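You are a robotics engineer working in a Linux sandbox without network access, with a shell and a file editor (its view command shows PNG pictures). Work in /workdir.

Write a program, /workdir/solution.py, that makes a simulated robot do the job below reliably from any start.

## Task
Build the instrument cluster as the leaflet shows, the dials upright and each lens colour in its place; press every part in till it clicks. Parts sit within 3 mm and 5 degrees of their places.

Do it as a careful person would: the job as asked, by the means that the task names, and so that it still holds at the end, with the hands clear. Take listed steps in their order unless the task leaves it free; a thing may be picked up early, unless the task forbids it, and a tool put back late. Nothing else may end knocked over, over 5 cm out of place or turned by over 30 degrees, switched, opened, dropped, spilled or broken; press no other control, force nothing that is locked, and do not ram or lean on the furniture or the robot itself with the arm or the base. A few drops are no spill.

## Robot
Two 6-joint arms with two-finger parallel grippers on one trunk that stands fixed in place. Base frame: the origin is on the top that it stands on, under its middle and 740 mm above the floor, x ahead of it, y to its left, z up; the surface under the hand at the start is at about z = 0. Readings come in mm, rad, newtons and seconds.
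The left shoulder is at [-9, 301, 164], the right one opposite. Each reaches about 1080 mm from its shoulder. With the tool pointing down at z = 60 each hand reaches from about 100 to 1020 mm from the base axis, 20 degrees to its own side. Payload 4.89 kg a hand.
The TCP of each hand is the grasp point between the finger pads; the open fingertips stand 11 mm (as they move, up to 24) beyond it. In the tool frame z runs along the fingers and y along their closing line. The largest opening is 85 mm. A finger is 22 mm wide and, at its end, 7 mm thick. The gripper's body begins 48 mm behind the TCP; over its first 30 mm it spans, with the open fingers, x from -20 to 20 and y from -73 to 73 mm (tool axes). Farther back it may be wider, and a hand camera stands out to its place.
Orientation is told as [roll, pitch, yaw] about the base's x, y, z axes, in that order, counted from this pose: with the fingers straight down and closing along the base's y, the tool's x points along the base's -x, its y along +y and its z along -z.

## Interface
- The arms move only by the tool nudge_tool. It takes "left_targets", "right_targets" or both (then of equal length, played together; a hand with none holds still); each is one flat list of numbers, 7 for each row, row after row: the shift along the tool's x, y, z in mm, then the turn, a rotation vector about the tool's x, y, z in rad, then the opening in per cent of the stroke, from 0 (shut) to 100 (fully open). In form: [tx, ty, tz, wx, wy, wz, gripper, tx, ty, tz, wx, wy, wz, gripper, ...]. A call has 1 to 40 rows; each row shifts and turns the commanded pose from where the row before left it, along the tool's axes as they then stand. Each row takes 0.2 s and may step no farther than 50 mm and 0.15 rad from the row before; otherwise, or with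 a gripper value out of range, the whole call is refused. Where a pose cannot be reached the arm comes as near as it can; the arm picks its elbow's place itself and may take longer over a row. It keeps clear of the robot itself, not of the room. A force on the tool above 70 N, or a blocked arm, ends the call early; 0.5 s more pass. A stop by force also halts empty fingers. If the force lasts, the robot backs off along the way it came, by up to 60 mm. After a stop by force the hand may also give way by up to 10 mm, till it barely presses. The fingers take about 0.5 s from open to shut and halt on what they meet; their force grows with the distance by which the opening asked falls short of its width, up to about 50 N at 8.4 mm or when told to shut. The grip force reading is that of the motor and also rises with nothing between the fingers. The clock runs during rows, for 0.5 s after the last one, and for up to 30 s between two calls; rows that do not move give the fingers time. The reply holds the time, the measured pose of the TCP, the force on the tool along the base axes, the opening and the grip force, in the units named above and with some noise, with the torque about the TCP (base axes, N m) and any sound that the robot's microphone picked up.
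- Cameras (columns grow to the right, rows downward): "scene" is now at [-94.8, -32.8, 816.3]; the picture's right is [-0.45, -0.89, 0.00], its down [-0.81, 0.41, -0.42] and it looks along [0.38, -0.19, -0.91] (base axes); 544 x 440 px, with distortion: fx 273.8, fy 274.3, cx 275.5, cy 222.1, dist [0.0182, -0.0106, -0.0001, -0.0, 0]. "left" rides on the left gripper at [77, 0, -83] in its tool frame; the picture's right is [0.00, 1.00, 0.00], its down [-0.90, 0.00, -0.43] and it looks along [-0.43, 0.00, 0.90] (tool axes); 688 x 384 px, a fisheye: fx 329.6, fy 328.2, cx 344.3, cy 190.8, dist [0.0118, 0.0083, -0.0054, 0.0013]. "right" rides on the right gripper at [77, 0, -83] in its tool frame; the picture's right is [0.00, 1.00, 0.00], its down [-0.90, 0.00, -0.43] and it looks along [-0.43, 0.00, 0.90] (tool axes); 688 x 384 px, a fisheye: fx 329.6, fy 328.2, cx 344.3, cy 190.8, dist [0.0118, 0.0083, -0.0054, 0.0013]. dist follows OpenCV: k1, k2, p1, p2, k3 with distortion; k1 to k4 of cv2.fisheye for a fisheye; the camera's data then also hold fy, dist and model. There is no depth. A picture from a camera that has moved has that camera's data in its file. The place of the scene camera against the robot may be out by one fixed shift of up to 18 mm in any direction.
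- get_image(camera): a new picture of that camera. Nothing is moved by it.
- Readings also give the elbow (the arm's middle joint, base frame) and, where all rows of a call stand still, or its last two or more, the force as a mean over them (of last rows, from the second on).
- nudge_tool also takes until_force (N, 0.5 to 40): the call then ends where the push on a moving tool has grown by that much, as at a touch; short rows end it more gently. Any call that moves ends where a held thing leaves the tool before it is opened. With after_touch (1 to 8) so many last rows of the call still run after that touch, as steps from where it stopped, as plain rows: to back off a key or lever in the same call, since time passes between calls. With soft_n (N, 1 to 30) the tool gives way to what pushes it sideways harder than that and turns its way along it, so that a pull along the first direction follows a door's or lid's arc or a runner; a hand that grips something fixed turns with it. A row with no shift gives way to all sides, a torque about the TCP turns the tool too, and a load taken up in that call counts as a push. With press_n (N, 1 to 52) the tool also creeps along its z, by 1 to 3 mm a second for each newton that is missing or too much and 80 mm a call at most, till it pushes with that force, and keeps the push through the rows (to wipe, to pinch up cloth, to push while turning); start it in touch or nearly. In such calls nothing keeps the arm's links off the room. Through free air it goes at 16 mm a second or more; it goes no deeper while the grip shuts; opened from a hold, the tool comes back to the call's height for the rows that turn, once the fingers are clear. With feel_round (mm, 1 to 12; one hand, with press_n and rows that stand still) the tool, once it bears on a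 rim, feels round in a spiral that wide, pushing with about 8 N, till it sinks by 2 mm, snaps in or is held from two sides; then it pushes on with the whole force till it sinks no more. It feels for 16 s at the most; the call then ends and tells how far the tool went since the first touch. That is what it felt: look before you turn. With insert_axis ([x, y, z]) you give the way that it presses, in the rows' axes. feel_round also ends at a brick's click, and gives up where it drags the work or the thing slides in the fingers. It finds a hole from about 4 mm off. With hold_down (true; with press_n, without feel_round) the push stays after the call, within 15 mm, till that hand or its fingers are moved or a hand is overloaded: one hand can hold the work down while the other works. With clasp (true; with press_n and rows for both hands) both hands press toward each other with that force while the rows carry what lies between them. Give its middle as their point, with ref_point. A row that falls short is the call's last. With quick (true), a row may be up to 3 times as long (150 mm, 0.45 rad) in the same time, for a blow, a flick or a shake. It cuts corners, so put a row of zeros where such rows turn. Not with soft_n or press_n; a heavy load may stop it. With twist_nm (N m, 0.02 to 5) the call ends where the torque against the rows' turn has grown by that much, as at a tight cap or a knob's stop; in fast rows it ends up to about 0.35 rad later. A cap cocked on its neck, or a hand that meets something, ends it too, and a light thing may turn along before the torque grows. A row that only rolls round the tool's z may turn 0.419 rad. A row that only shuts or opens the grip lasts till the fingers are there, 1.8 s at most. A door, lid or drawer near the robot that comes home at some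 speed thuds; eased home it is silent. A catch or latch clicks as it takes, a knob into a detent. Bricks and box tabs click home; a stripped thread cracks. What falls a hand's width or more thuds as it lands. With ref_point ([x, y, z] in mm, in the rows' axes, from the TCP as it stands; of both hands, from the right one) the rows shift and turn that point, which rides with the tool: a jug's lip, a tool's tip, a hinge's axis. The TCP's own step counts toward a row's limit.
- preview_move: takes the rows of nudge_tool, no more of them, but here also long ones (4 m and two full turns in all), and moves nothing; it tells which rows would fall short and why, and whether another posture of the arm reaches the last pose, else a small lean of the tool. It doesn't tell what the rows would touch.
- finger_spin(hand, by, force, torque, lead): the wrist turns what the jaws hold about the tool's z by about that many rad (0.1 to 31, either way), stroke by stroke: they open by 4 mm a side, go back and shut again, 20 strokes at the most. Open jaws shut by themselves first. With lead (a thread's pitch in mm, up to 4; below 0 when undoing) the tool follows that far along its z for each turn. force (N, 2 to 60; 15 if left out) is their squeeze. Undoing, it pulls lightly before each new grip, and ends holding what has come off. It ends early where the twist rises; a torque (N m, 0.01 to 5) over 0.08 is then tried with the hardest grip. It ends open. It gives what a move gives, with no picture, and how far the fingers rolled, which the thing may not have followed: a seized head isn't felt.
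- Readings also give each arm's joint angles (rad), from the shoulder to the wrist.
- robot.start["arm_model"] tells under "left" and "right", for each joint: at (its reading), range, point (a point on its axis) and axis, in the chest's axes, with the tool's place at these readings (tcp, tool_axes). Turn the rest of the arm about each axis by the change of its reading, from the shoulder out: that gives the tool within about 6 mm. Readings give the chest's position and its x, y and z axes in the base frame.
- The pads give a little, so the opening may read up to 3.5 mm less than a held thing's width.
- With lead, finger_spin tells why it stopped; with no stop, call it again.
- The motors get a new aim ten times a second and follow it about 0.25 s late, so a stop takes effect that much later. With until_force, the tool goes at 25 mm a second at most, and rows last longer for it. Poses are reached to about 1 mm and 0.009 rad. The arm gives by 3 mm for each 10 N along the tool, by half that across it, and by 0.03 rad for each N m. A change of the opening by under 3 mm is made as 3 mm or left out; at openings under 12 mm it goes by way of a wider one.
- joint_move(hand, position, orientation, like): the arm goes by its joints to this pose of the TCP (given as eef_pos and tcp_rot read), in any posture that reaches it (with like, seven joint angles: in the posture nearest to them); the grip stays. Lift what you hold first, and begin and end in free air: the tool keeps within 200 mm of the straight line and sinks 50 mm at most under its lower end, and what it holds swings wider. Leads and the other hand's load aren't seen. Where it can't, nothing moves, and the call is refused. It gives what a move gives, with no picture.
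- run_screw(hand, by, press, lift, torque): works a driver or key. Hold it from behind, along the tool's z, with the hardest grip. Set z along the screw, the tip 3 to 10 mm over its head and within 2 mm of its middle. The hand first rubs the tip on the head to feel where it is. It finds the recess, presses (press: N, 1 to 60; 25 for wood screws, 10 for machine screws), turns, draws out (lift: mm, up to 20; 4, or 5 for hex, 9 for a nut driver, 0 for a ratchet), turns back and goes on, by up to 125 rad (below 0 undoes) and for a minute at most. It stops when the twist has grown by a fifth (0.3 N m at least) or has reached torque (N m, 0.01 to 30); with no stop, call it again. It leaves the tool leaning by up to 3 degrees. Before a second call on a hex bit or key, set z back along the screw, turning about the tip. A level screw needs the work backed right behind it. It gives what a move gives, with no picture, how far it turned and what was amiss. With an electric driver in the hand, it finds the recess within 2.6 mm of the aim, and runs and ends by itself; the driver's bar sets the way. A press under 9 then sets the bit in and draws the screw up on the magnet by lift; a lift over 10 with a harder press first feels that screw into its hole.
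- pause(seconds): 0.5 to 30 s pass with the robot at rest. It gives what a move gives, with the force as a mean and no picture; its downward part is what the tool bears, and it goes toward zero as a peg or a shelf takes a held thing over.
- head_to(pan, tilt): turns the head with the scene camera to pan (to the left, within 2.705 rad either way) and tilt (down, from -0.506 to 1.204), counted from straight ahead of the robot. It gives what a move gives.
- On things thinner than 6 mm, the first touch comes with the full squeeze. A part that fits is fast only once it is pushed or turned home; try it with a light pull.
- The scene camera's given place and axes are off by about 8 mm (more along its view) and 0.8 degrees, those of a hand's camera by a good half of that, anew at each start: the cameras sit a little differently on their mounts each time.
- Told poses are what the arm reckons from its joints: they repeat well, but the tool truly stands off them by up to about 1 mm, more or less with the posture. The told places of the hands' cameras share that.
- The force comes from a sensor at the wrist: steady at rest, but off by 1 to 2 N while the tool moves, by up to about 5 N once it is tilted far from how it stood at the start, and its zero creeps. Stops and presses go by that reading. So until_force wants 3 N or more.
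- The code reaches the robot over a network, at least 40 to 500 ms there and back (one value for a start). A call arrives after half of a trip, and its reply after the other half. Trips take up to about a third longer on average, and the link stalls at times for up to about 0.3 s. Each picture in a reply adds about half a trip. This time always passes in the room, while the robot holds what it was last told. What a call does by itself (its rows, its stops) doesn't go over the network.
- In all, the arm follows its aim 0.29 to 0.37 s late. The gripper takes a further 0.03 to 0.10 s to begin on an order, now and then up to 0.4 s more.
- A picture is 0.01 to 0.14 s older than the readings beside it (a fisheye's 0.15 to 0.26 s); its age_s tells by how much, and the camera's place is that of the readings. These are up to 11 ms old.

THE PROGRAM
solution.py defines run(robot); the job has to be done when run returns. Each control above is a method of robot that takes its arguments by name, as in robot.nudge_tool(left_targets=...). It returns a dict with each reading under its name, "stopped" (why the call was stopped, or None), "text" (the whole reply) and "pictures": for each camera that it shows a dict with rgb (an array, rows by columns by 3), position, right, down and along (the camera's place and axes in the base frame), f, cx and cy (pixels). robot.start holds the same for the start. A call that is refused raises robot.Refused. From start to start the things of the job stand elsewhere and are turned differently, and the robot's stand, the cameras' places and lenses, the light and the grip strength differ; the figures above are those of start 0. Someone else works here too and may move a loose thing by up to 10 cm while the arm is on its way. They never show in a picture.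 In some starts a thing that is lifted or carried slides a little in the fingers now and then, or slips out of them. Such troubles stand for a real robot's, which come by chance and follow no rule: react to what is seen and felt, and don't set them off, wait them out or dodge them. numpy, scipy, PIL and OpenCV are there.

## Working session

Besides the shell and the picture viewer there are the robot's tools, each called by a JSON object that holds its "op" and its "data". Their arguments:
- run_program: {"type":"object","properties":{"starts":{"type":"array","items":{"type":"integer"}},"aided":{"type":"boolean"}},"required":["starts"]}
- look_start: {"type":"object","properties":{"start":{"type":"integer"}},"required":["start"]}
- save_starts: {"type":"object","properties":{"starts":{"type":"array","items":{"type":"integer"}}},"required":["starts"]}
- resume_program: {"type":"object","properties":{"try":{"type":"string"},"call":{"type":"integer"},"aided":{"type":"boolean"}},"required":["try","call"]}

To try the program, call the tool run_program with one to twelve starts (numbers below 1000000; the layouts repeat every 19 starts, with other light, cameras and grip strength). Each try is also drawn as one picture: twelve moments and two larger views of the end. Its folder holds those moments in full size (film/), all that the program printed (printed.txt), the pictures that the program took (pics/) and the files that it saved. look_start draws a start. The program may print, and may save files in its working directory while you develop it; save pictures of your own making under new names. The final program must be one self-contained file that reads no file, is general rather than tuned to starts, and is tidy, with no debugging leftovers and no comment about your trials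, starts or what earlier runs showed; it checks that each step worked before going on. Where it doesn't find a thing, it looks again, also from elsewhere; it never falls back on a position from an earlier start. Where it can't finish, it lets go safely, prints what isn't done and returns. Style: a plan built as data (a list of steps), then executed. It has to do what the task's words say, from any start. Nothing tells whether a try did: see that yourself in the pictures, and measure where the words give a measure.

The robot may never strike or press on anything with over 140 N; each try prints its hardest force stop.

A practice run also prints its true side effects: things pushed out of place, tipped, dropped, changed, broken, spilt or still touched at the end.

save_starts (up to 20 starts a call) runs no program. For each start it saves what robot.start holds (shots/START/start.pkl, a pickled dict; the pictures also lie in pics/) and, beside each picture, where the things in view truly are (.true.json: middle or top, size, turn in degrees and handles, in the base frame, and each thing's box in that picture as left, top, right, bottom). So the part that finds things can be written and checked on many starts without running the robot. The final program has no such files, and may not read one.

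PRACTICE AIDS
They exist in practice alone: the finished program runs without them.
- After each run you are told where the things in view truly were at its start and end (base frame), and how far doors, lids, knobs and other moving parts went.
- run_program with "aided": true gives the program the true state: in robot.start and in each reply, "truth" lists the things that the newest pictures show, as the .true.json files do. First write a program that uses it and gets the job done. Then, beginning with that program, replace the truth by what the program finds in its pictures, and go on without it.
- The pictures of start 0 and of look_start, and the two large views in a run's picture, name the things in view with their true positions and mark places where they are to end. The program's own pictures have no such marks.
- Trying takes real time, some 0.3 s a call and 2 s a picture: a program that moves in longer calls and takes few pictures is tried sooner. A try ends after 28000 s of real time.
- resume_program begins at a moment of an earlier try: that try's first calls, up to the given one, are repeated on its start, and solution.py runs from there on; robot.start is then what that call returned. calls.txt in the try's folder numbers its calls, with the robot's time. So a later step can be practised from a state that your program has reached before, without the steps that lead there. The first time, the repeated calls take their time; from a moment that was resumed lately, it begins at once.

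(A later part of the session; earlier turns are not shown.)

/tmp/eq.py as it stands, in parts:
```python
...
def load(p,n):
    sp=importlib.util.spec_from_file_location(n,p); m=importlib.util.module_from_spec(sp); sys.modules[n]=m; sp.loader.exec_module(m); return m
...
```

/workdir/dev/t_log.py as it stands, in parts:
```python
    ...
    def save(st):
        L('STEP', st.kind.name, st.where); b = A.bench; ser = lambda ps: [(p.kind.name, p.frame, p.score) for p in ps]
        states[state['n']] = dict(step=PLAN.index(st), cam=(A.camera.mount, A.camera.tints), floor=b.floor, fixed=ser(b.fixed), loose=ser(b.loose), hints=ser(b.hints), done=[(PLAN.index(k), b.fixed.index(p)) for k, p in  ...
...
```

```bash
cd /workdir; ls runs/063_start146/pics | sed -n '1,400p' | grep png | awk 'NR>95' | tr '\n' ' '; echo; cat src/b_arm.py
```

```text
793_right.png 797_right.png 801_right.png 805_right.png 809_right.png 815_right.png 820_right.png 824_right.png 828_right.png 832_right.png 836_right.png 840_right.png 844_right.png 848_right.png 852_right.png 856_right.png 860_right.png 864_right.png 872_right.png 876_right.png 880_right.png 884_right.png 888_right.png 892_right.png 896_right.png 900_right.png 904_right.png 910_right.png 914_right.png 918_right.png 923_right.png 927_right.png 931_right.png 935_right.png 939_right.png 943_right.png 947_right.png 951_right.png 955_right.png 959_right.png 
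# ---------------------------------------------------------------------------------------------
# The arm
# ---------------------------------------------------------------------------------------------

STROKE, PAD_WIDTH, SPIN_LIMIT, ROLL_LIMIT = 85.0, 22.0, 2.92, 1.2
UPPER_ARM, FOREARM, SIDE_OFFSET, WRIST_LINK, WRIST_TO_TCP = 425.0, 392.0, 134.0, 100.0, 242.0
BASE_OVERHANG = 100.0


def fingertip(opening):
    """How far the fingertips stand beyond the TCP."""
    return float(np.interp(opening, [12, 25, 42, 59, 72, 85], [24.1, 23.9, 22.3, 19.3, 15.7, 11.0]))


def balls(start, end, radius, spacing=20.0):
    """A capsule as rows of (x, y, z, radius)."""
    count = int(np.linalg.norm(np.subtract(end, start)) / spacing) + 2
    return np.column_stack([np.linspace(start, end, count), np.full(count, radius)])


@functools.lru_cache
def gripper_shape(opening):
    """Balls that fill the gripper and its camera, in the tool frame."""
    tip, half = fingertip(opening), opening / 2
    shape = [balls([0, 0, -105], [0, 0, -130], 42), balls([0, -22, -80], [0, 22, -80], 18, 12),
             balls([45, -14, -92], [45, 14, -92], 16), balls([82, -14, -100], [82, 14, -100], 18),
             [[*(40 * heading(angle) - 86 * UP), 8] for angle in np.radians(range(0, 360, 18))]]
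    for side in (-1, 1):
        for x in (-10, -5, 0, 5, 10):
            shape.append(balls([x, side * (half + 1), tip - 1], [x, side * (half + 6), tip - 1], 1, 3))
        for x in (-7.5, -2.5, 2.5, 7.5):
            shape.append(balls([x, side * (half + 3.5), tip - 3.5], [x, side * (half + 3.5), tip - 38], 3.5, 5))
        for x in (-4, 4):
            shape.append(balls([x, side * (half + 7.5), tip - 14], [x, side * (half + 10), tip - 38], 3.5, 5))
        knuckle, crank = [side * (half + 25.5), tip - 51], [side * (55 + 0.17 * half), -64 - 0.54 * half]
        for x in (-8, 8):
            shape.append(balls([x, side * (half + 8), tip - 44], [x, *knuckle], 6.5, 7))
            shape.append(balls([x, *knuckle], [x, *crank], 7, 9))
            shape.append(balls([x, *crank], [x, side * 30, -84], 8, 12))
        for x in (-14, 0, 14):
            shape.append(balls([x, side * (half + 7.5), tip - 45], [x, side * 13, -77], 6, 7))
    return np.vstack(shape)


def placed(frame, shape):
    """Balls given in a frame, told in that frame's parent."""
    return np.column_stack([carry(frame, shape[:, :3]), shape[:, 3]])


def gap(first, second):
    """The least room between two sets of balls."""
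    return (cdist(first[:, :3], second[:, :3]) - first[:, 3:] - second[:, 3]).min()


HEAD_POST = np.vstack([[0, 0, 20, 54], balls([0, 0, 20], [0, 0, 90], 38), balls([0, 0, 100], [-40, 0, 800], 26)]
                      + [balls([-40, y, 102], [64, y, 102], 15, 12) for y in (-18, 0, 18)])


class Linkage:
    """An arm's links. A posture is (pan, reach of the wrist, TCP height, pitch, roll, spin)."""

    def __init__(self, start, side):
        self.inward, self.others = 1 if side == "right" else -1, HEAD_POST
        first_joint = start["arm_model"][side]["point"][0]
        self.shoulder = np.array(start["chest position"]) + np.array(first_joint) @ np.array(start["chest axes"])
        foot = self.shoulder * [1, 1, 0]
        self.base = np.vstack([[*(foot + 25 * UP), 76], balls(foot + 25 * UP, self.shoulder + 20 * UP, 62)])
        self.overhang = [[*(foot + (BASE_OVERHANG - 22) * heading(angle) + 52 * UP), 22]
                         for angle in np.radians(range(0, 360, 12))]

    def posture(self, tool):
        """The posture in which the tool has this pose."""
        along = tool[:3, 2]
        wrist = tool[:3, 3] - WRIST_TO_TCP * along - self.shoulder
        reach = np.sqrt(max(wrist[0] ** 2 + wrist[1] ** 2 - SIDE_OFFSET ** 2, 0.0))
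        pan = np.arctan2(wrist[1], wrist[0]) - self.inward * np.arctan2(SIDE_OFFSET, reach)
        ahead, aside = heading(pan), heading(pan + self.inward * np.pi / 2)
        pitch = np.arctan2(along @ ahead, -along[2])
        link = ahead * np.cos(pitch) + UP * np.sin(pitch)
        spin = np.arctan2(link @ tool[:3, 1], -link @ tool[:3, 0])
        return np.array([pan, reach, tool[2, 3], pitch, np.arcsin(along @ aside), spin])

    def tool(self, posture):
        """The tool's pose in this posture."""
        pan, reach, height, pitch, roll, spin = posture
        ahead, aside = heading(pan), heading(pan + self.inward * np.pi / 2)
        link = ahead * np.cos(pitch) + UP * np.sin(pitch)
        along = (ahead * np.sin(pitch) - UP * np.cos(pitch)) * np.cos(roll) + aside * np.sin(roll)
        across = np.cross(link, along)
        axes = np.column_stack([across * np.sin(spin) - link * np.cos(spin),
                                across * np.cos(spin) + link * np.sin(spin), along])
        place = self.shoulder + reach * ahead + SIDE_OFFSET * aside + WRIST_TO_TCP * along
        return pose([place[0], place[1], height], axes)

    def joints(self, tool):
        """Elbow, end of the forearm and the wrist's two bends, and the direction of the shoulder's axis."""
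        pan, _, _, pitch, _, _ = self.posture(tool)
        ahead, aside = heading(pan), heading(pan + self.inward * np.pi / 2)
        wrist = tool[:3, 3] - WRIST_TO_TCP * tool[:3, 2]
        middle = wrist - WRIST_LINK * (ahead * np.cos(pitch) + UP * np.sin(pitch))
        out, rise = (middle - self.shoulder) @ ahead, middle[2] - self.shoulder[2]
        span = max(np.hypot(out, rise), 50.0)
        bend = np.arccos(min(1.0, (UPPER_ARM ** 2 + span ** 2 - FOREARM ** 2) / (2 * UPPER_ARM * span)))
        lift = np.arctan2(rise, out) + bend
        elbow = self.shoulder + UPPER_ARM * (ahead * np.cos(lift) + UP * np.sin(lift))
        return elbow, middle - SIDE_OFFSET * aside, middle, wrist, aside

    def links(self, tool):
        """Balls for base and upper arm, and balls for forearm and wrist, at this pose of the tool."""
        elbow, first, middle, wrist, aside = self.joints(tool)
        inner = [self.base, balls(self.shoulder, self.shoulder + 158 * aside, 62),
                 balls(self.shoulder + 138 * aside, elbow + 138 * aside, 52)]
        outer = [balls(first, elbow, 50, 30), balls(first - 8 * aside, middle, 50), balls(middle, wrist, 50),
                 balls(wrist - 20 * tool[:3, 2], wrist + 100 * tool[:3, 2], 46)]
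        return np.vstack(inner), np.vstack(outer)

    def room(self, tool, shape):
        """The room that arm and hand leave to the robot itself; below 0 where the arm cannot stand so."""
        _, first, _, wrist, _ = self.joints(tool)
        first_out, wrist_out = (np.linalg.norm(joint - np.minimum(self.shoulder, [np.inf, np.inf, joint[2]]))
                                for joint in (first, wrist))
        roll, spin = np.abs(self.posture(tool)[4:])
        limits = min(3 * (first_out - 149), 3 * (wrist_out - 201), 200 * (SPIN_LIMIT - spin), 200 * (ROLL_LIMIT - roll))
        if limits < 0:
            return limits
        (inner, outer), hand = self.links(tool), placed(tool, shape)
        return min(limits, gap(np.vstack([inner, self.overhang]), hand),
                   2 * gap(self.others, np.vstack([outer, hand])) - 8)

    def swing(self, first, second):
        """Poses of a swing round the arm's own base, on which no joint winds up."""
        a, b = self.posture(first), self.posture(second)
        count = int(np.ceil(np.max(np.abs(b - a) / [0.09, 35, 35, 0.1, 0.1, 0.12]))) or 1
        return [self.tool(a + (b - a) * k / count) for k in range(1, count)] + [second]


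class Hand:
    """One arm with its gripper. Rows count from the commanded pose, so that is tracked as aim.

    clicks counts the clicks heard, catches those that no pop has undone."""

    def __init__(self, robot, side):
        self.robot, self.side, self.clicks, self.catches = robot, side, 0, 0
        self.read(robot.start)
        self.aim, self.opening = self.pose, min(self.width, STROKE)

    def read(self, reply):
        """Take over a reply's readings and count the sounds in it."""
        axes = Rotation.from_euler("xyz", reply[self.side + "_tcp_rot"]).as_matrix() @ FINGERS_DOWN
        self.pose = pose(reply[self.side + "_eef_pos"], axes)
        self.force = np.array(reply[self.side + "_wrist_force"], float)
        self.width = reply[self.side + "_grip_width"]
        self.stopped = reply["stopped"]
        click, pop = "snap" in reply["text"], "pop" in reply["text"]
        self.clicks, self.catches = self.clicks + click, max(0, self.catches + click - pop)

    def rows(self, poses):
        """The argument that makes the robot go through the poses."""
        rows = []
        for last, here in zip([self.aim] + poses, poses):
            shift = last[:3, :3].T @ (here[:3, 3] - last[:3, 3])
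            rows += [*shift, *turn_between(last, here), 100 * self.opening / STROKE]
        return {self.side + "_targets": [float(value) for value in rows]}

    def move(self, *goals, opening=None, step=45.0, rest=0, **options):
        """Go through the goals on straight ways; tell whether that ran to its end."""
        if opening is not None:
            self.opening = float(np.clip(opening, 0, STROKE))
        poses = [self.aim]
        for goal in goals:
            poses += between(poses[-1], goal, step, 0.14)
        poses = poses[1:] + [poses[-1]] * rest
        for first in range(0, len(poses), 40):
            part = poses[first:first + 40]
            self.read(self.robot.nudge_tool(**self.rows(part), **options))
            self.track(part[-1], lost=bool(self.stopped) or "press_n" in options)
            if self.stopped:
                return False
        return True

    def settle(self, goal, point, within=0.4):
        """Work off the arm's play until the point, given in the tool frame, stands where the goal puts it."""
        for _ in range(6):
            turn = turn_between(self.pose, goal)
            miss = carry(goal, point) - carry(self.pose, point)
            if np.hypot(*miss[:2]) < within and np.linalg.norm(turn) < 0.03 * within:
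                return
            self.move(shifted(turned(self.aim, 0.6 * turn), 0.7 * miss), rest=1)

    def track(self, aim, lost):
        """Keep the believed aim within the arm's play of the measured pose, less what it gives."""
        along = self.pose[:3, 2]
        load = self.force if np.linalg.norm(self.force) > 4 else np.zeros(3)
        free = shifted(self.pose, -0.15 * (load + along * (along @ load)))
        shift, rotation = aim[:3, 3] - free[:3, 3], turn_between(free, aim)
        play = 0.0 if lost else 1.0
        self.aim = shifted(turned(free, np.clip(rotation, -0.012 * play, 0.012 * play)),
                           np.clip(shift, -1.2 * play, 1.2 * play))

    def can_go(self, goals):
        """Ask the robot whether the arm gets through the goals without meeting itself."""
        keep = np.unique(np.linspace(0, len(goals) - 1, 40).round().astype(int))
        try:
            reply = self.robot.preview_move(**self.rows([goals[k] for k in keep]))
        except self.robot.Refused:
            return False
        return "every row is in reach" in reply["text"]
```

```bash
cd /workdir; cat src/f_bench.py src/g_plan.py
```

```text
# ---------------------------------------------------------------------------------------------
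# What is on the bench, and how much room it leaves
# ---------------------------------------------------------------------------------------------

MAP = Grid((-120, -860), (780, 300), 5.0)
LEAFLET_SLOPE = 1.6
AHEAD = np.array([40.0, 0.0, 0.0])
SURE = 0.6


def margined(radii):
    """Radii of balls, the larger ones with a margin."""
    return radii + 0.6 * np.clip(radii - 5, 0, 12)


class Bench:
    """Fixed things (housing, rack, parts put in), loose parts, and the rest as nameless clutter.

    Hints are doubtful sightings: worth a closer look if no sure one is left, but no obstacles."""

    def __init__(self):
        self.floor, self.fixed, self.loose, self.hints = 0.0, [], [], []
        self.heights = self.clutter = None

    def notice(self, views, middle=None, half=300.0, kinds=LOOSE_KINDS):
        """Bring the loose parts up to date round a place, or else under each picture's camera; give those seen."""
        views = [view.without(self.fixed[:1]) for view in views]
        middles = [view.place + AHEAD if middle is None else middle for view in views]
        seen = [(part.score - apart(part.place, view.place) / 1500, part) for view, place in zip(views, middles)
                for kind in kinds for part in recognise(view, kind, place, half, self.floor)]
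        fresh = [part for _, part in seen if part.score > SURE]
        old = [(part.score - 0.1, part) for part in self.loose + self.hints
               if not any(new.kind is part.kind and new.overlaps(part) for new in fresh)]
        kept = []
        for _, part in sorted(seen + old, key=lambda pair: -pair[0] - (pair[1].score > SURE)):
            taken = any(part.overlaps(other) for other in self.fixed + kept)
            if not taken and not any(is_gone(view, part) for view in views):
                kept.append(part)
        self.loose = [part for part in kept if part.score > SURE]
        self.hints = [part for part in kept if part.score <= SURE]
        if self.clutter is not None:
            self.heap_up(self.heights * ~self.shadow([0, 0, 1e6]))
        return [part for _, part in seen if part in self.loose]

    def best(self, kind):
        """The most surely seen part of a kind, if there is any."""
        parts = [part for part in self.loose + self.hints if part.kind is kind]
        return max(parts, key=lambda part: part.score, default=None)

    def forget(self, part):
        self.loose = [other for other in self.loose if other is not part]
        self.hints = [other for other in self.hints if other is not part]

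    def shadow(self, eye):
        """Mask of the map's cells that known things hide from an eye."""
        mask = np.zeros(MAP.points().shape[:2], np.uint8)
        for part in self.fixed + self.loose:
            rays = carry(part.frame, part.kind.shape[:, :3]) - eye
            cells = MAP.index(eye + rays * (self.floor - eye[2]) / rays[:, 2:])
            cv2.fillConvexPoly(mask, cv2.convexHull(np.int32(cells[:, ::-1])), 1)
        return ndimage.binary_dilation(mask, iterations=2)

    def map_clutter(self, views):
        """Whatever is neither bench nor known is taken for a heap; wide paper at the back for a leaflet."""
        bare = strange = paper = np.zeros(MAP.points().shape[:2], bool)
        for view in views:
            channels, clear = view.flatten(MAP, self.floor)
            unknown = clear & ~self.shadow(view.place)
            bare = bare | clear & (shade("bench", channels) > 0.5)
            strange, paper = strange | unknown, paper | unknown & (shade("grey", channels) > 0.5)
        strange = ndimage.binary_opening(strange & ~bare, np.ones((2, 2)))
        heaps = np.minimum(strange * 10 + 1.6 * ndimage.distance_transform_edt(strange, MAP.cell), 60)
        behind = MAP.points()[..., 0] > self.fixed[0].place[0] + 100
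        leaflets = np.maximum.accumulate(ndimage.binary_opening(paper & strange & behind, np.ones((2, 12))), 0)
        self.heap_up(np.clip(LEAFLET_SLOPE * MAP.cell * np.cumsum(leaflets, 0), heaps, 290))

    def heap_up(self, heights):
        """Take these as the clutter's heights, and map the distance from it."""
        if not np.array_equal(heights, self.heights):
            solid = heights[..., None] > np.arange(0, 400, MAP.cell)
            self.heights, self.clutter = heights, ndimage.distance_transform_edt(~solid, MAP.cell) - MAP.cell / 2

    def distance(self, points, but=None):
        """How far each point is from the nearest thing but one, exact up to some 60 mm."""
        cells = (points - [*MAP.low, self.floor]) / MAP.cell
        result = ndimage.map_coordinates(self.clutter, cells.T, order=1, mode="nearest")
        for part in self.fixed + self.loose:
            near = np.linalg.norm(points - part.place, axis=1) < part.kind.radius + 70
            if near.any() and part is not but:
                result[near] = np.minimum(result[near], part.distance(points[near]))
        return result

    def room(self, shape, but=None):
        """The least room round a set of balls. Fingertips may come near the bench."""
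        distances = np.minimum(self.distance(shape[:, :3], but), shape[:, 2] - self.floor + 4.5)
        return (distances - margined(shape[:, 3])).min()


# ---------------------------------------------------------------------------------------------
# The plan, as the leaflet shows it, and the choice of grips and ways
# ---------------------------------------------------------------------------------------------

@dataclass(eq=False)
class Step:
    """One part to put in: the leaflet's picture, the place in the housing's frame, its underside's height, the push.

    A keyed part goes in only upright; one that hides covers what went in before it."""
    picture: int
    kind: Kind
    where: str
    place: tuple
    height: float
    push: float
    keyed: bool = False
    hover: float = 15.0
    hides: bool = False


SHORT_OF_LIP = (LEFT_WELL[0] - 0.8, LEFT_WELL[1])  # the speedometer's key barely clears the housing's far lip
LENS_ROW = [ORANGE_LENS, GREEN_LENS, BLUE_LENS, RED_LENS, ORANGE_LENS]
PLAN = [
    *(Step(1, BULB, f"socket {n + 1}", SOCKETS[n], 20.0, 42) for n in (4, 3, 2, 1, 0)),
    Step(2, SPEEDOMETER, "the left well", SHORT_OF_LIP, 15.5, 48, keyed=True),
    Step(2, FUEL_GAUGE, "the right well", RIGHT_WELL, 15.5, 48, keyed=True),
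    Step(3, COVER, "the housing", (0, 0), 21.5, 48, keyed=True, hover=30, hides=True),
    Step(4, LARGE_BEZEL, "the left window", LEFT_WELL, 43.5, 45),
    Step(4, SMALL_BEZEL, "the right window", RIGHT_WELL, 43.5, 45),
    *(Step(5, LENS_ROW[n], f"hole {n + 1}", SOCKETS[n], 42.5, 35) for n in (1, 3, 0, 2, 4)),
]
AMPLE_ROOM, AMPLE_FREEDOM, SURE_FREEDOM = 5.0, 40.0, 32.0
GIVE = 16.0  # how far the arm gives under its hardest push
TAKING, LETTING_GO = (5, 8, 14), (4, 7, 11)  # how much wider than a part the fingers may open


@dataclass(eq=False)
class Stance:
    """A grip on a part: the tool's pose, its way up, the fingers' opening, their room and the arm's own freedom."""
    part: Part
    grip: Grip
    tool: np.ndarray
    way_up: np.ndarray
    opening: float
    room: float
    freedom: float
    score: float

    def above(self, height):
        return shifted(self.tool, height * self.way_up)

    @property
    def lookout(self):
        """From where the camera sees the part."""
        return shifted(self.above(45), -25 * self.tool[:3, 2])


def load_shape(kind, grip):
    """Balls that fill a held part, in the tool frame."""
    return placed(inverse(grip.hold), kind.shape)


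def righted(kind, tilt, grip):
    """The least tilt to which a held stray can be turned and still be set down, and the grip as it is then."""
    inside = inverse(turned_over(kind, tilt)) @ grip.hold
    for left in np.linspace(0, tilt, 61):
        hold = turned_over(kind, left) @ inside
        hand = placed(hold, gripper_shape(grip.width + LETTING_GO[-1]))
        if -hold[2, 2] > 0.45 and (hand[:, 2] - margined(hand[:, 3])).min() > -1:
            break
    return left, Grip(hold, grip.width, 0.0, False)


class Planner:
    """Chooses grips, resting places and ways. It keeps in mind the stances that failed and the places used."""

    def __init__(self, linkage, bench):
        self.linkage, self.bench, self.tried, self.rested = linkage, bench, [], []

    def stance(self, part, grip, gapes=TAKING, give=0.0):
        """Rate a grip on a part, with the best of the openings; None if the arm cannot stand so.

        To push, the arm must be free to aim lower than it stands, by as much as it gives."""
        gapes, but = (gapes, None) if grip.drag is None else ((0,), part)
        tool, shape = part.frame @ grip.hold, gripper_shape(grip.width + gapes[-1])
        freedom = min(self.linkage.room(shifted(tool, -give * UP), shape), AMPLE_FREEDOM)
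        if freedom <= 0 or self.bench.room(self.linkage.links(tool)[1]) < 3:
            return None
        way_up, higher = UP, self.linkage.room(shifted(tool, 45 * UP), shape)
        if not give and higher < min(freedom - 1, SURE_FREEDOM):
            aslant = tool[:3, 2] / tool[2, 2]
            way_up, higher = max((way_up, higher), (aslant, self.linkage.room(shifted(tool, 45 * aslant), shape)),
                                 key=lambda pair: pair[1])
        freedom = min(freedom, higher)
        if freedom <= 0:
            return None
        room, gape = max((min(self.bench.room(placed(tool, gripper_shape(grip.width + gape)), but),
                              gape / 2 or AMPLE_ROOM, AMPLE_ROOM), gape) for gape in gapes)
        unlikeness = [np.linalg.norm([*(other.tool[:3, 3] - tool[:3, 3]) / 16, *turn_between(other.tool, tool) / 0.6])
                      for other in self.tried if other.grip.width == grip.width]
        failures = sum(max(0, 1 - measure) for measure in unlikeness)
        score = (room + min(freedom / 10, freedom / 3 - 3) - 3 * abs(grip.lean) - 2 * grip.edge - 4 * failures
                 - 0.1 * abs(self.linkage.posture(tool)[5]))
        return Stance(part, grip, tool, way_up, grip.width + gape, room, freedom, score)

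    def ranked(self, pairs, gapes=TAKING, give=0.0):
        """The possible stances for pairs of part and grip; best first."""
        stances = (self.stance(part, grip, gapes, give) for part, grip in pairs)
        return sorted((stance for stance in stances if stance and stance.room > -0.5), key=lambda stance: -stance.score)

    def picks(self, part, fits):
        """Stances with the grips that fit for putting a part in, or with those that do not."""
        return self.ranked((part, grip) for grip in part.kind.grips if grip.fits == fits)

    def presses(self, part, leans=LEANS[:5], give=GIVE):
        """Stances with the fingertips on top of a part."""
        point, height, opening = part.kind.top
        top = inverse(part.frame) @ pose(carry(part.frame, point) + height * UP)
        return self.ranked([(part, replace(grip, hold=top @ grip.hold, drag=np.zeros(3)))
                            for grip in grips((0, 0), opening, 0, ANY_YAW, leans, rise=0.01)], give=give)

    def drags(self, part):
        """Stances to draw a hemmed-in part to where the fingers have room; a bulb slides only endwise."""
        stances, outline = self.presses(part, LEANS, 0.0), part.kind.shape[:, :2]
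        core = carry(part.frame, np.insert(outline - 2.5 * unit(outline), 2, 3.0, 1))
        least = np.clip(self.bench.distance(core, part).min() - 1, 0, 3)
        for length, yaw in itertools.product((12, 20, 40, 70), ENDWISE if part.kind is BULB else ANY_YAW[::2]):
            drag = length * heading(part.yaw + yaw)
            if self.bench.distance(np.linspace(core, core + drag, length // 2).reshape(-1, 3), part).min() <= least:
                continue
            frame, part.frame = part.frame, shifted(part.frame, drag)
            roomy = any(stance.room > 3 and stance.freedom > 20 for stance in self.picks(part, False))
            ends = [self.stance(part, stance.grip) for stance in stances[:12]] if roomy else []
            part.frame = frame
            for stance in [stance for stance, end in zip(stances, ends) if end and end.room > 2][:3]:
                yield replace(stance, grip=replace(stance.grip, drag=drag))

    def seat(self, step, yaw=0.0):
        """A step's part as it stands when it is home."""
        place = pose([*step.place, step.height], about_z(yaw))
        return Part(step.kind, self.bench.fixed[0].frame @ place @ step.kind.upright)

    def seats(self, step, grip):
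        """The stances in which a part, held so, is home; best first."""
        yaws = [0.0] if step.keyed else ANY_YAW
        return self.ranked([(self.seat(step, yaw), grip) for yaw in yaws], LETTING_GO, GIVE)

    def takes(self, step, part):
        """Stances to take a part in: first those that serve to put it in, then those that serve to move it.

        Dragging is preferred to a cramped grip, unless the part has not followed."""
        def serves(stance):
            return not stance.grip.fits or any(seat.room > 0.3 and seat.freedom > SURE_FREEDOM
                                               for seat in self.seats(step, stance.grip))

        direct = self.picks(part, True)
        best = [stance for stance in direct if stance.room >= 2.4 and stance.freedom > 15 and not self.tried]
        yield from filter(serves, best)
        others = sorted((stance for stance in direct + self.picks(part, False) if stance not in best),
                        key=lambda stance: -stance.score - stance.grip.fits)
        good = [stance for stance in others if stance.room >= 1.2 and stance.score > 0][:12]
        yield from filter(serves, good)
        drags = itertools.islice(self.drags(part), 9)
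        cramped = filter(serves, (stance for stance in others if stance not in good))
        sticks = sum(stance.grip.drag is not None for stance in self.tried) > 1
        yield from itertools.chain(cramped, drags) if sticks else itertools.chain(drags, cramped)

    def rescues(self, stray, parts):
        """Stances to take a toppled part in; the farther it can then be righted, the better."""
        def worth(stance):
            left = abs(righted(stray.kind, stray.tilt, stance.grip)[0])
            return stance.score - 20 * left - 4 * stance.grip.edge - 20 * (stance.room < 1.2)

        return sorted(self.ranked((part, grip) for part in parts for grip in part.kind.grips), key=worth, reverse=True)

    def rests(self, kind, grip, near):
        """Stances to lay a held part down in, where it can be taken again with a grip that fits."""
        spots = Grid((140, -600), (460, 20), 20.0).points(self.bench.floor).reshape(-1, 3)
        free = self.bench.distance(spots + 3 * UP) - min(kind.radius, 55)
        reach = np.linalg.norm((spots - self.linkage.shoulder)[:, :2], axis=1)
        cost = 0.15 * np.maximum(340 - reach, 0) + 0.03 * np.linalg.norm(spots - near, axis=1) - np.minimum(free, 45)
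        cost += 25 * (cdist(spots, np.reshape(self.rested, (-1, 3))) < 70).sum(1)
        for index in (index for index in np.argsort(cost) if free[index] > 6):
            parts = [Part(kind, pose(spots[index], about_z(yaw)), 1.0) for yaw in ANY_YAW[::2]]
            parts = [part for part in parts if self.bench.distance(carry(part.frame, kind.shape[:, :3])).min() > 6]
            for stance in self.ranked([(part, grip) for part in parts], LETTING_GO):
                again = (self.stance(stance.part, other, (14,)) for other in kind.grips if other.fits)
                if stance.room > 3 and any(new and new.room > 4 and new.freedom > SURE_FREEDOM for new in again):
                    yield stance

    def ways(self, start, goal, shape, loaded):
        """Ways up, across and down to the goal that keep clear of everything; the lowest first.

        A load follows the lie of the land, so that it has not far to fall."""
        def underside(tool):
            ends = placed(tool, shape)
            return (ends[:, 2] - ends[:, 3]).min() - self.bench.floor

        def raised(tool, height):
            return shifted(tool, (height - underside(tool)) * UP)

        def stretched(tool):
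            return self.linkage.tool(np.maximum(self.linkage.posture(tool), [-np.inf, 300] + [-np.inf] * 4))

        def clear(tool):
            return (self.bench.room(np.vstack([placed(tool, shape), self.linkage.links(tool)[1]])) > 8
                    and self.linkage.room(tool, shape) > 0)

        def clear_height(tool, low):
            heights = (low + more for more in (0, 8, 18, 28, 40, 55, 80, 130))
            return next((height for height in heights if clear(raised(tool, height))), low)

        ramps = -25 * np.maximum(np.abs(np.arange(-8, 9)) - 1, 0)
        for roundabout, least in itertools.product((False, True), (18 if loaded else 40, 60, 120)):
            corners = [start, stretched(start), stretched(goal), goal] if roundabout else [start, goal]
            track = [start] + [tool for ends in zip(corners, corners[1:]) for tool in self.linkage.swing(*ends)]
            heights = [clear_height(tool, max(least, 0 if loaded and 0 < k < len(track) - 1 else underside(tool)))
                       for k, tool in enumerate(track)]
            heights = ndimage.grey_dilation(np.array(heights, float), structure=ramps, mode="nearest")
            way = list(map(raised, track, heights))
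            if all(map(clear, way)):
                yield [way[0], *way, way[-1], goal]
```

```bash
cd /workdir; ls runs/063_start146/pics | grep png | tr '\n' ' '; echo; grep -n get_image runs/063_start146/calls.txt | awk '{print NR": "$0}' | sed -n '75,100p'; cat runs/063_start146/printed.txt | tail -20; grep -n "^ *\(57[0-9]\|62[0-9]\) " runs/063_start146/log.txt | cut -c1-300
```

```text
000_left.png 000_right.png 000_scene.png 007_right.png 012_right.png 016_right.png 021_right.png 026_right.png 030_right.png 035_right.png 040_right.png 044_right.png 050_right.png 054_right.png 059_right.png 064_right.png 069_right.png 074_right.png 079_right.png 084_right.png 089_right.png 095_right.png 120_right.png 140_right.png 166_right.png 194_right.png 217_right.png 238_right.png 254_right.png 276_right.png 292_right.png 310_right.png 328_right.png 347_right.png 365_right.png 369_right.png 373_right.png 377_right.png 391_right.png 411_right.png 432_right.png 450_right.png 474_right.png 478_right.png 497_right.png 521_right.png 534_right.png 538_right.png 542_right.png 546_right.png 551_right.png 555_right.png 559_right.png 563_right.png 567_right.png 571_right.png 575_right.png 579_right.png 583_right.png 588_right.png 592_right.png 601_right.png 606_right.png 611_right.png 616_right.png 629_right.png 633_right.png 637_right.png 641_right.png 645_right.png 649_right.png 653_right.png 657_right.png 662_right.png 666_right.png 670_right.png 674_right.png 678_right.png 684_right.png 705_right.png 725_right.png 729_right.png 733_right.png 737_right.png 741_right.png 745_right.png 749_right.png 753_right.png 757_right.png 761_right.png 772_right.png 777_right.png 781_right.png 785_right.png 789_right.png 793_right.png 797_right.png 801_right.png 805_right.png 809_right.png 815_right.png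 820_right.png 824_right.png 828_right.png 832_right.png 836_right.png 840_right.png 844_right.png 848_right.png 852_right.png 856_right.png 860_right.png 864_right.png 872_right.png 876_right.png 880_right.png 884_right.png 888_right.png 892_right.png 896_right.png 900_right.png 904_right.png 910_right.png 914_right.png 918_right.png 923_right.png 927_right.png 931_right.png 935_right.png 939_right.png 943_right.png 947_right.png 951_right.png 955_right.png 959_right.png 
75: 626:626 1068.8 s get_image
76: 632:632 1096.6 s get_image
77: 652:652 1132.8 s get_image
78: 671:671 1163.8 s get_image
79: 675:675 1167.3 s get_image
80: 679:679 1171.2 s get_image
81: 683:683 1174.9 s get_image
82: 687:687 1177.8 s get_image
83: 691:691 1181.4 s get_image
84: 695:695 1184.5 s get_image
85: 699:699 1188.6 s get_image
86: 703:703 1192.3 s get_image
87: 707:707 1216.9 s get_image
88: 717:717 1229.8 s get_image
89: 722:722 1236.6 s get_image
90: 726:726 1240.1 s get_image
91: 730:730 1244.0 s get_image
92: 734:734 1247.7 s get_image
93: 738:738 1250.8 s get_image
94: 742:742 1254.3 s get_image
95: 746:746 1257.4 s get_image
96: 750:750 1261.3 s get_image
97: 754:754 1265.0 s get_image
98: 760:760 1286.9 s get_image
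99: 764:764 1291.2 s get_image
100: 768:768 1295.9 s get_image
The orange lens for hole 1: stopped in row 7 (right hand): the held thing left the tool; the commanded pose is now the measured one.
The orange lens for hole 1: stopped in row 7 (right hand): the held thing left the tool; the commanded pose is now the measured one.
The orange lens for hole 1: it is not to be found.
The orange lens for hole 5: stopped in row 2 (right hand): the force on the tool passed its limit at 70 N (the readings are from after the stop); the commanded pose is now the measured one.
The orange lens for hole 5: it is not to be seen.
The orange lens for hole 5: it is not to be found.
The orange lens for hole 5: it is not to be seen.
The orange lens for hole 5: it is not to be found.
Stopped: the orange lens would not go into hole 5.
Not done: the orange lens is not in hole 5.
calls 905 clock 1495.9 cpu 205
170: 570  1004   gripped 21.4
171: 572  1006     {} [  74.6 -161.6   50. ] F [ 0. -0.  1.] w 0.0 [] stopped in row 7 (right hand): the held thing left the tool; the commanded pose is now the measured one
172: 572  1006   SAY The orange lens for hole 1: stopped in row 7 (right hand): the held thing left the tool; the commanded pose is now the measured one.
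173: 574  1007   LOCATE orange lens cpu 93
174: 574  1007   SEARCH orange lens
175: 626  1069   SAY The orange lens for hole 1: it is not to be found.
```

```bash
cd /workdir; python3 -c "
from PIL import Image
import json
fs=['745','749','761','772']
ims=[Image.open(f'runs/063_start146/pics/{f}_right.png') for f in fs]
W=Image.new('RGB',(688*2,384*2))
for i,im in enumerate(ims): W.paste(im,((i%2)*688,(i//2)*384))
W.save('pics/a.png')
for f in fs: print(json.load(open(f'runs/063_start146/pics/{f}_right.json'))['position'])
"; ls runs/063_start146/pics | grep -v png | head
```

```text
[90.0, -199.1, 329.2]
[240.8, -249.0, 329.5]
[48.7, -246.0, 194.6]
[91.1, -251.2, 194.4]
000_left.json
000_right.json
000_scene.json
007_right.json
012_right.json
016_right.json
021_right.json
026_right.json
030_right.json
035_right.json
```

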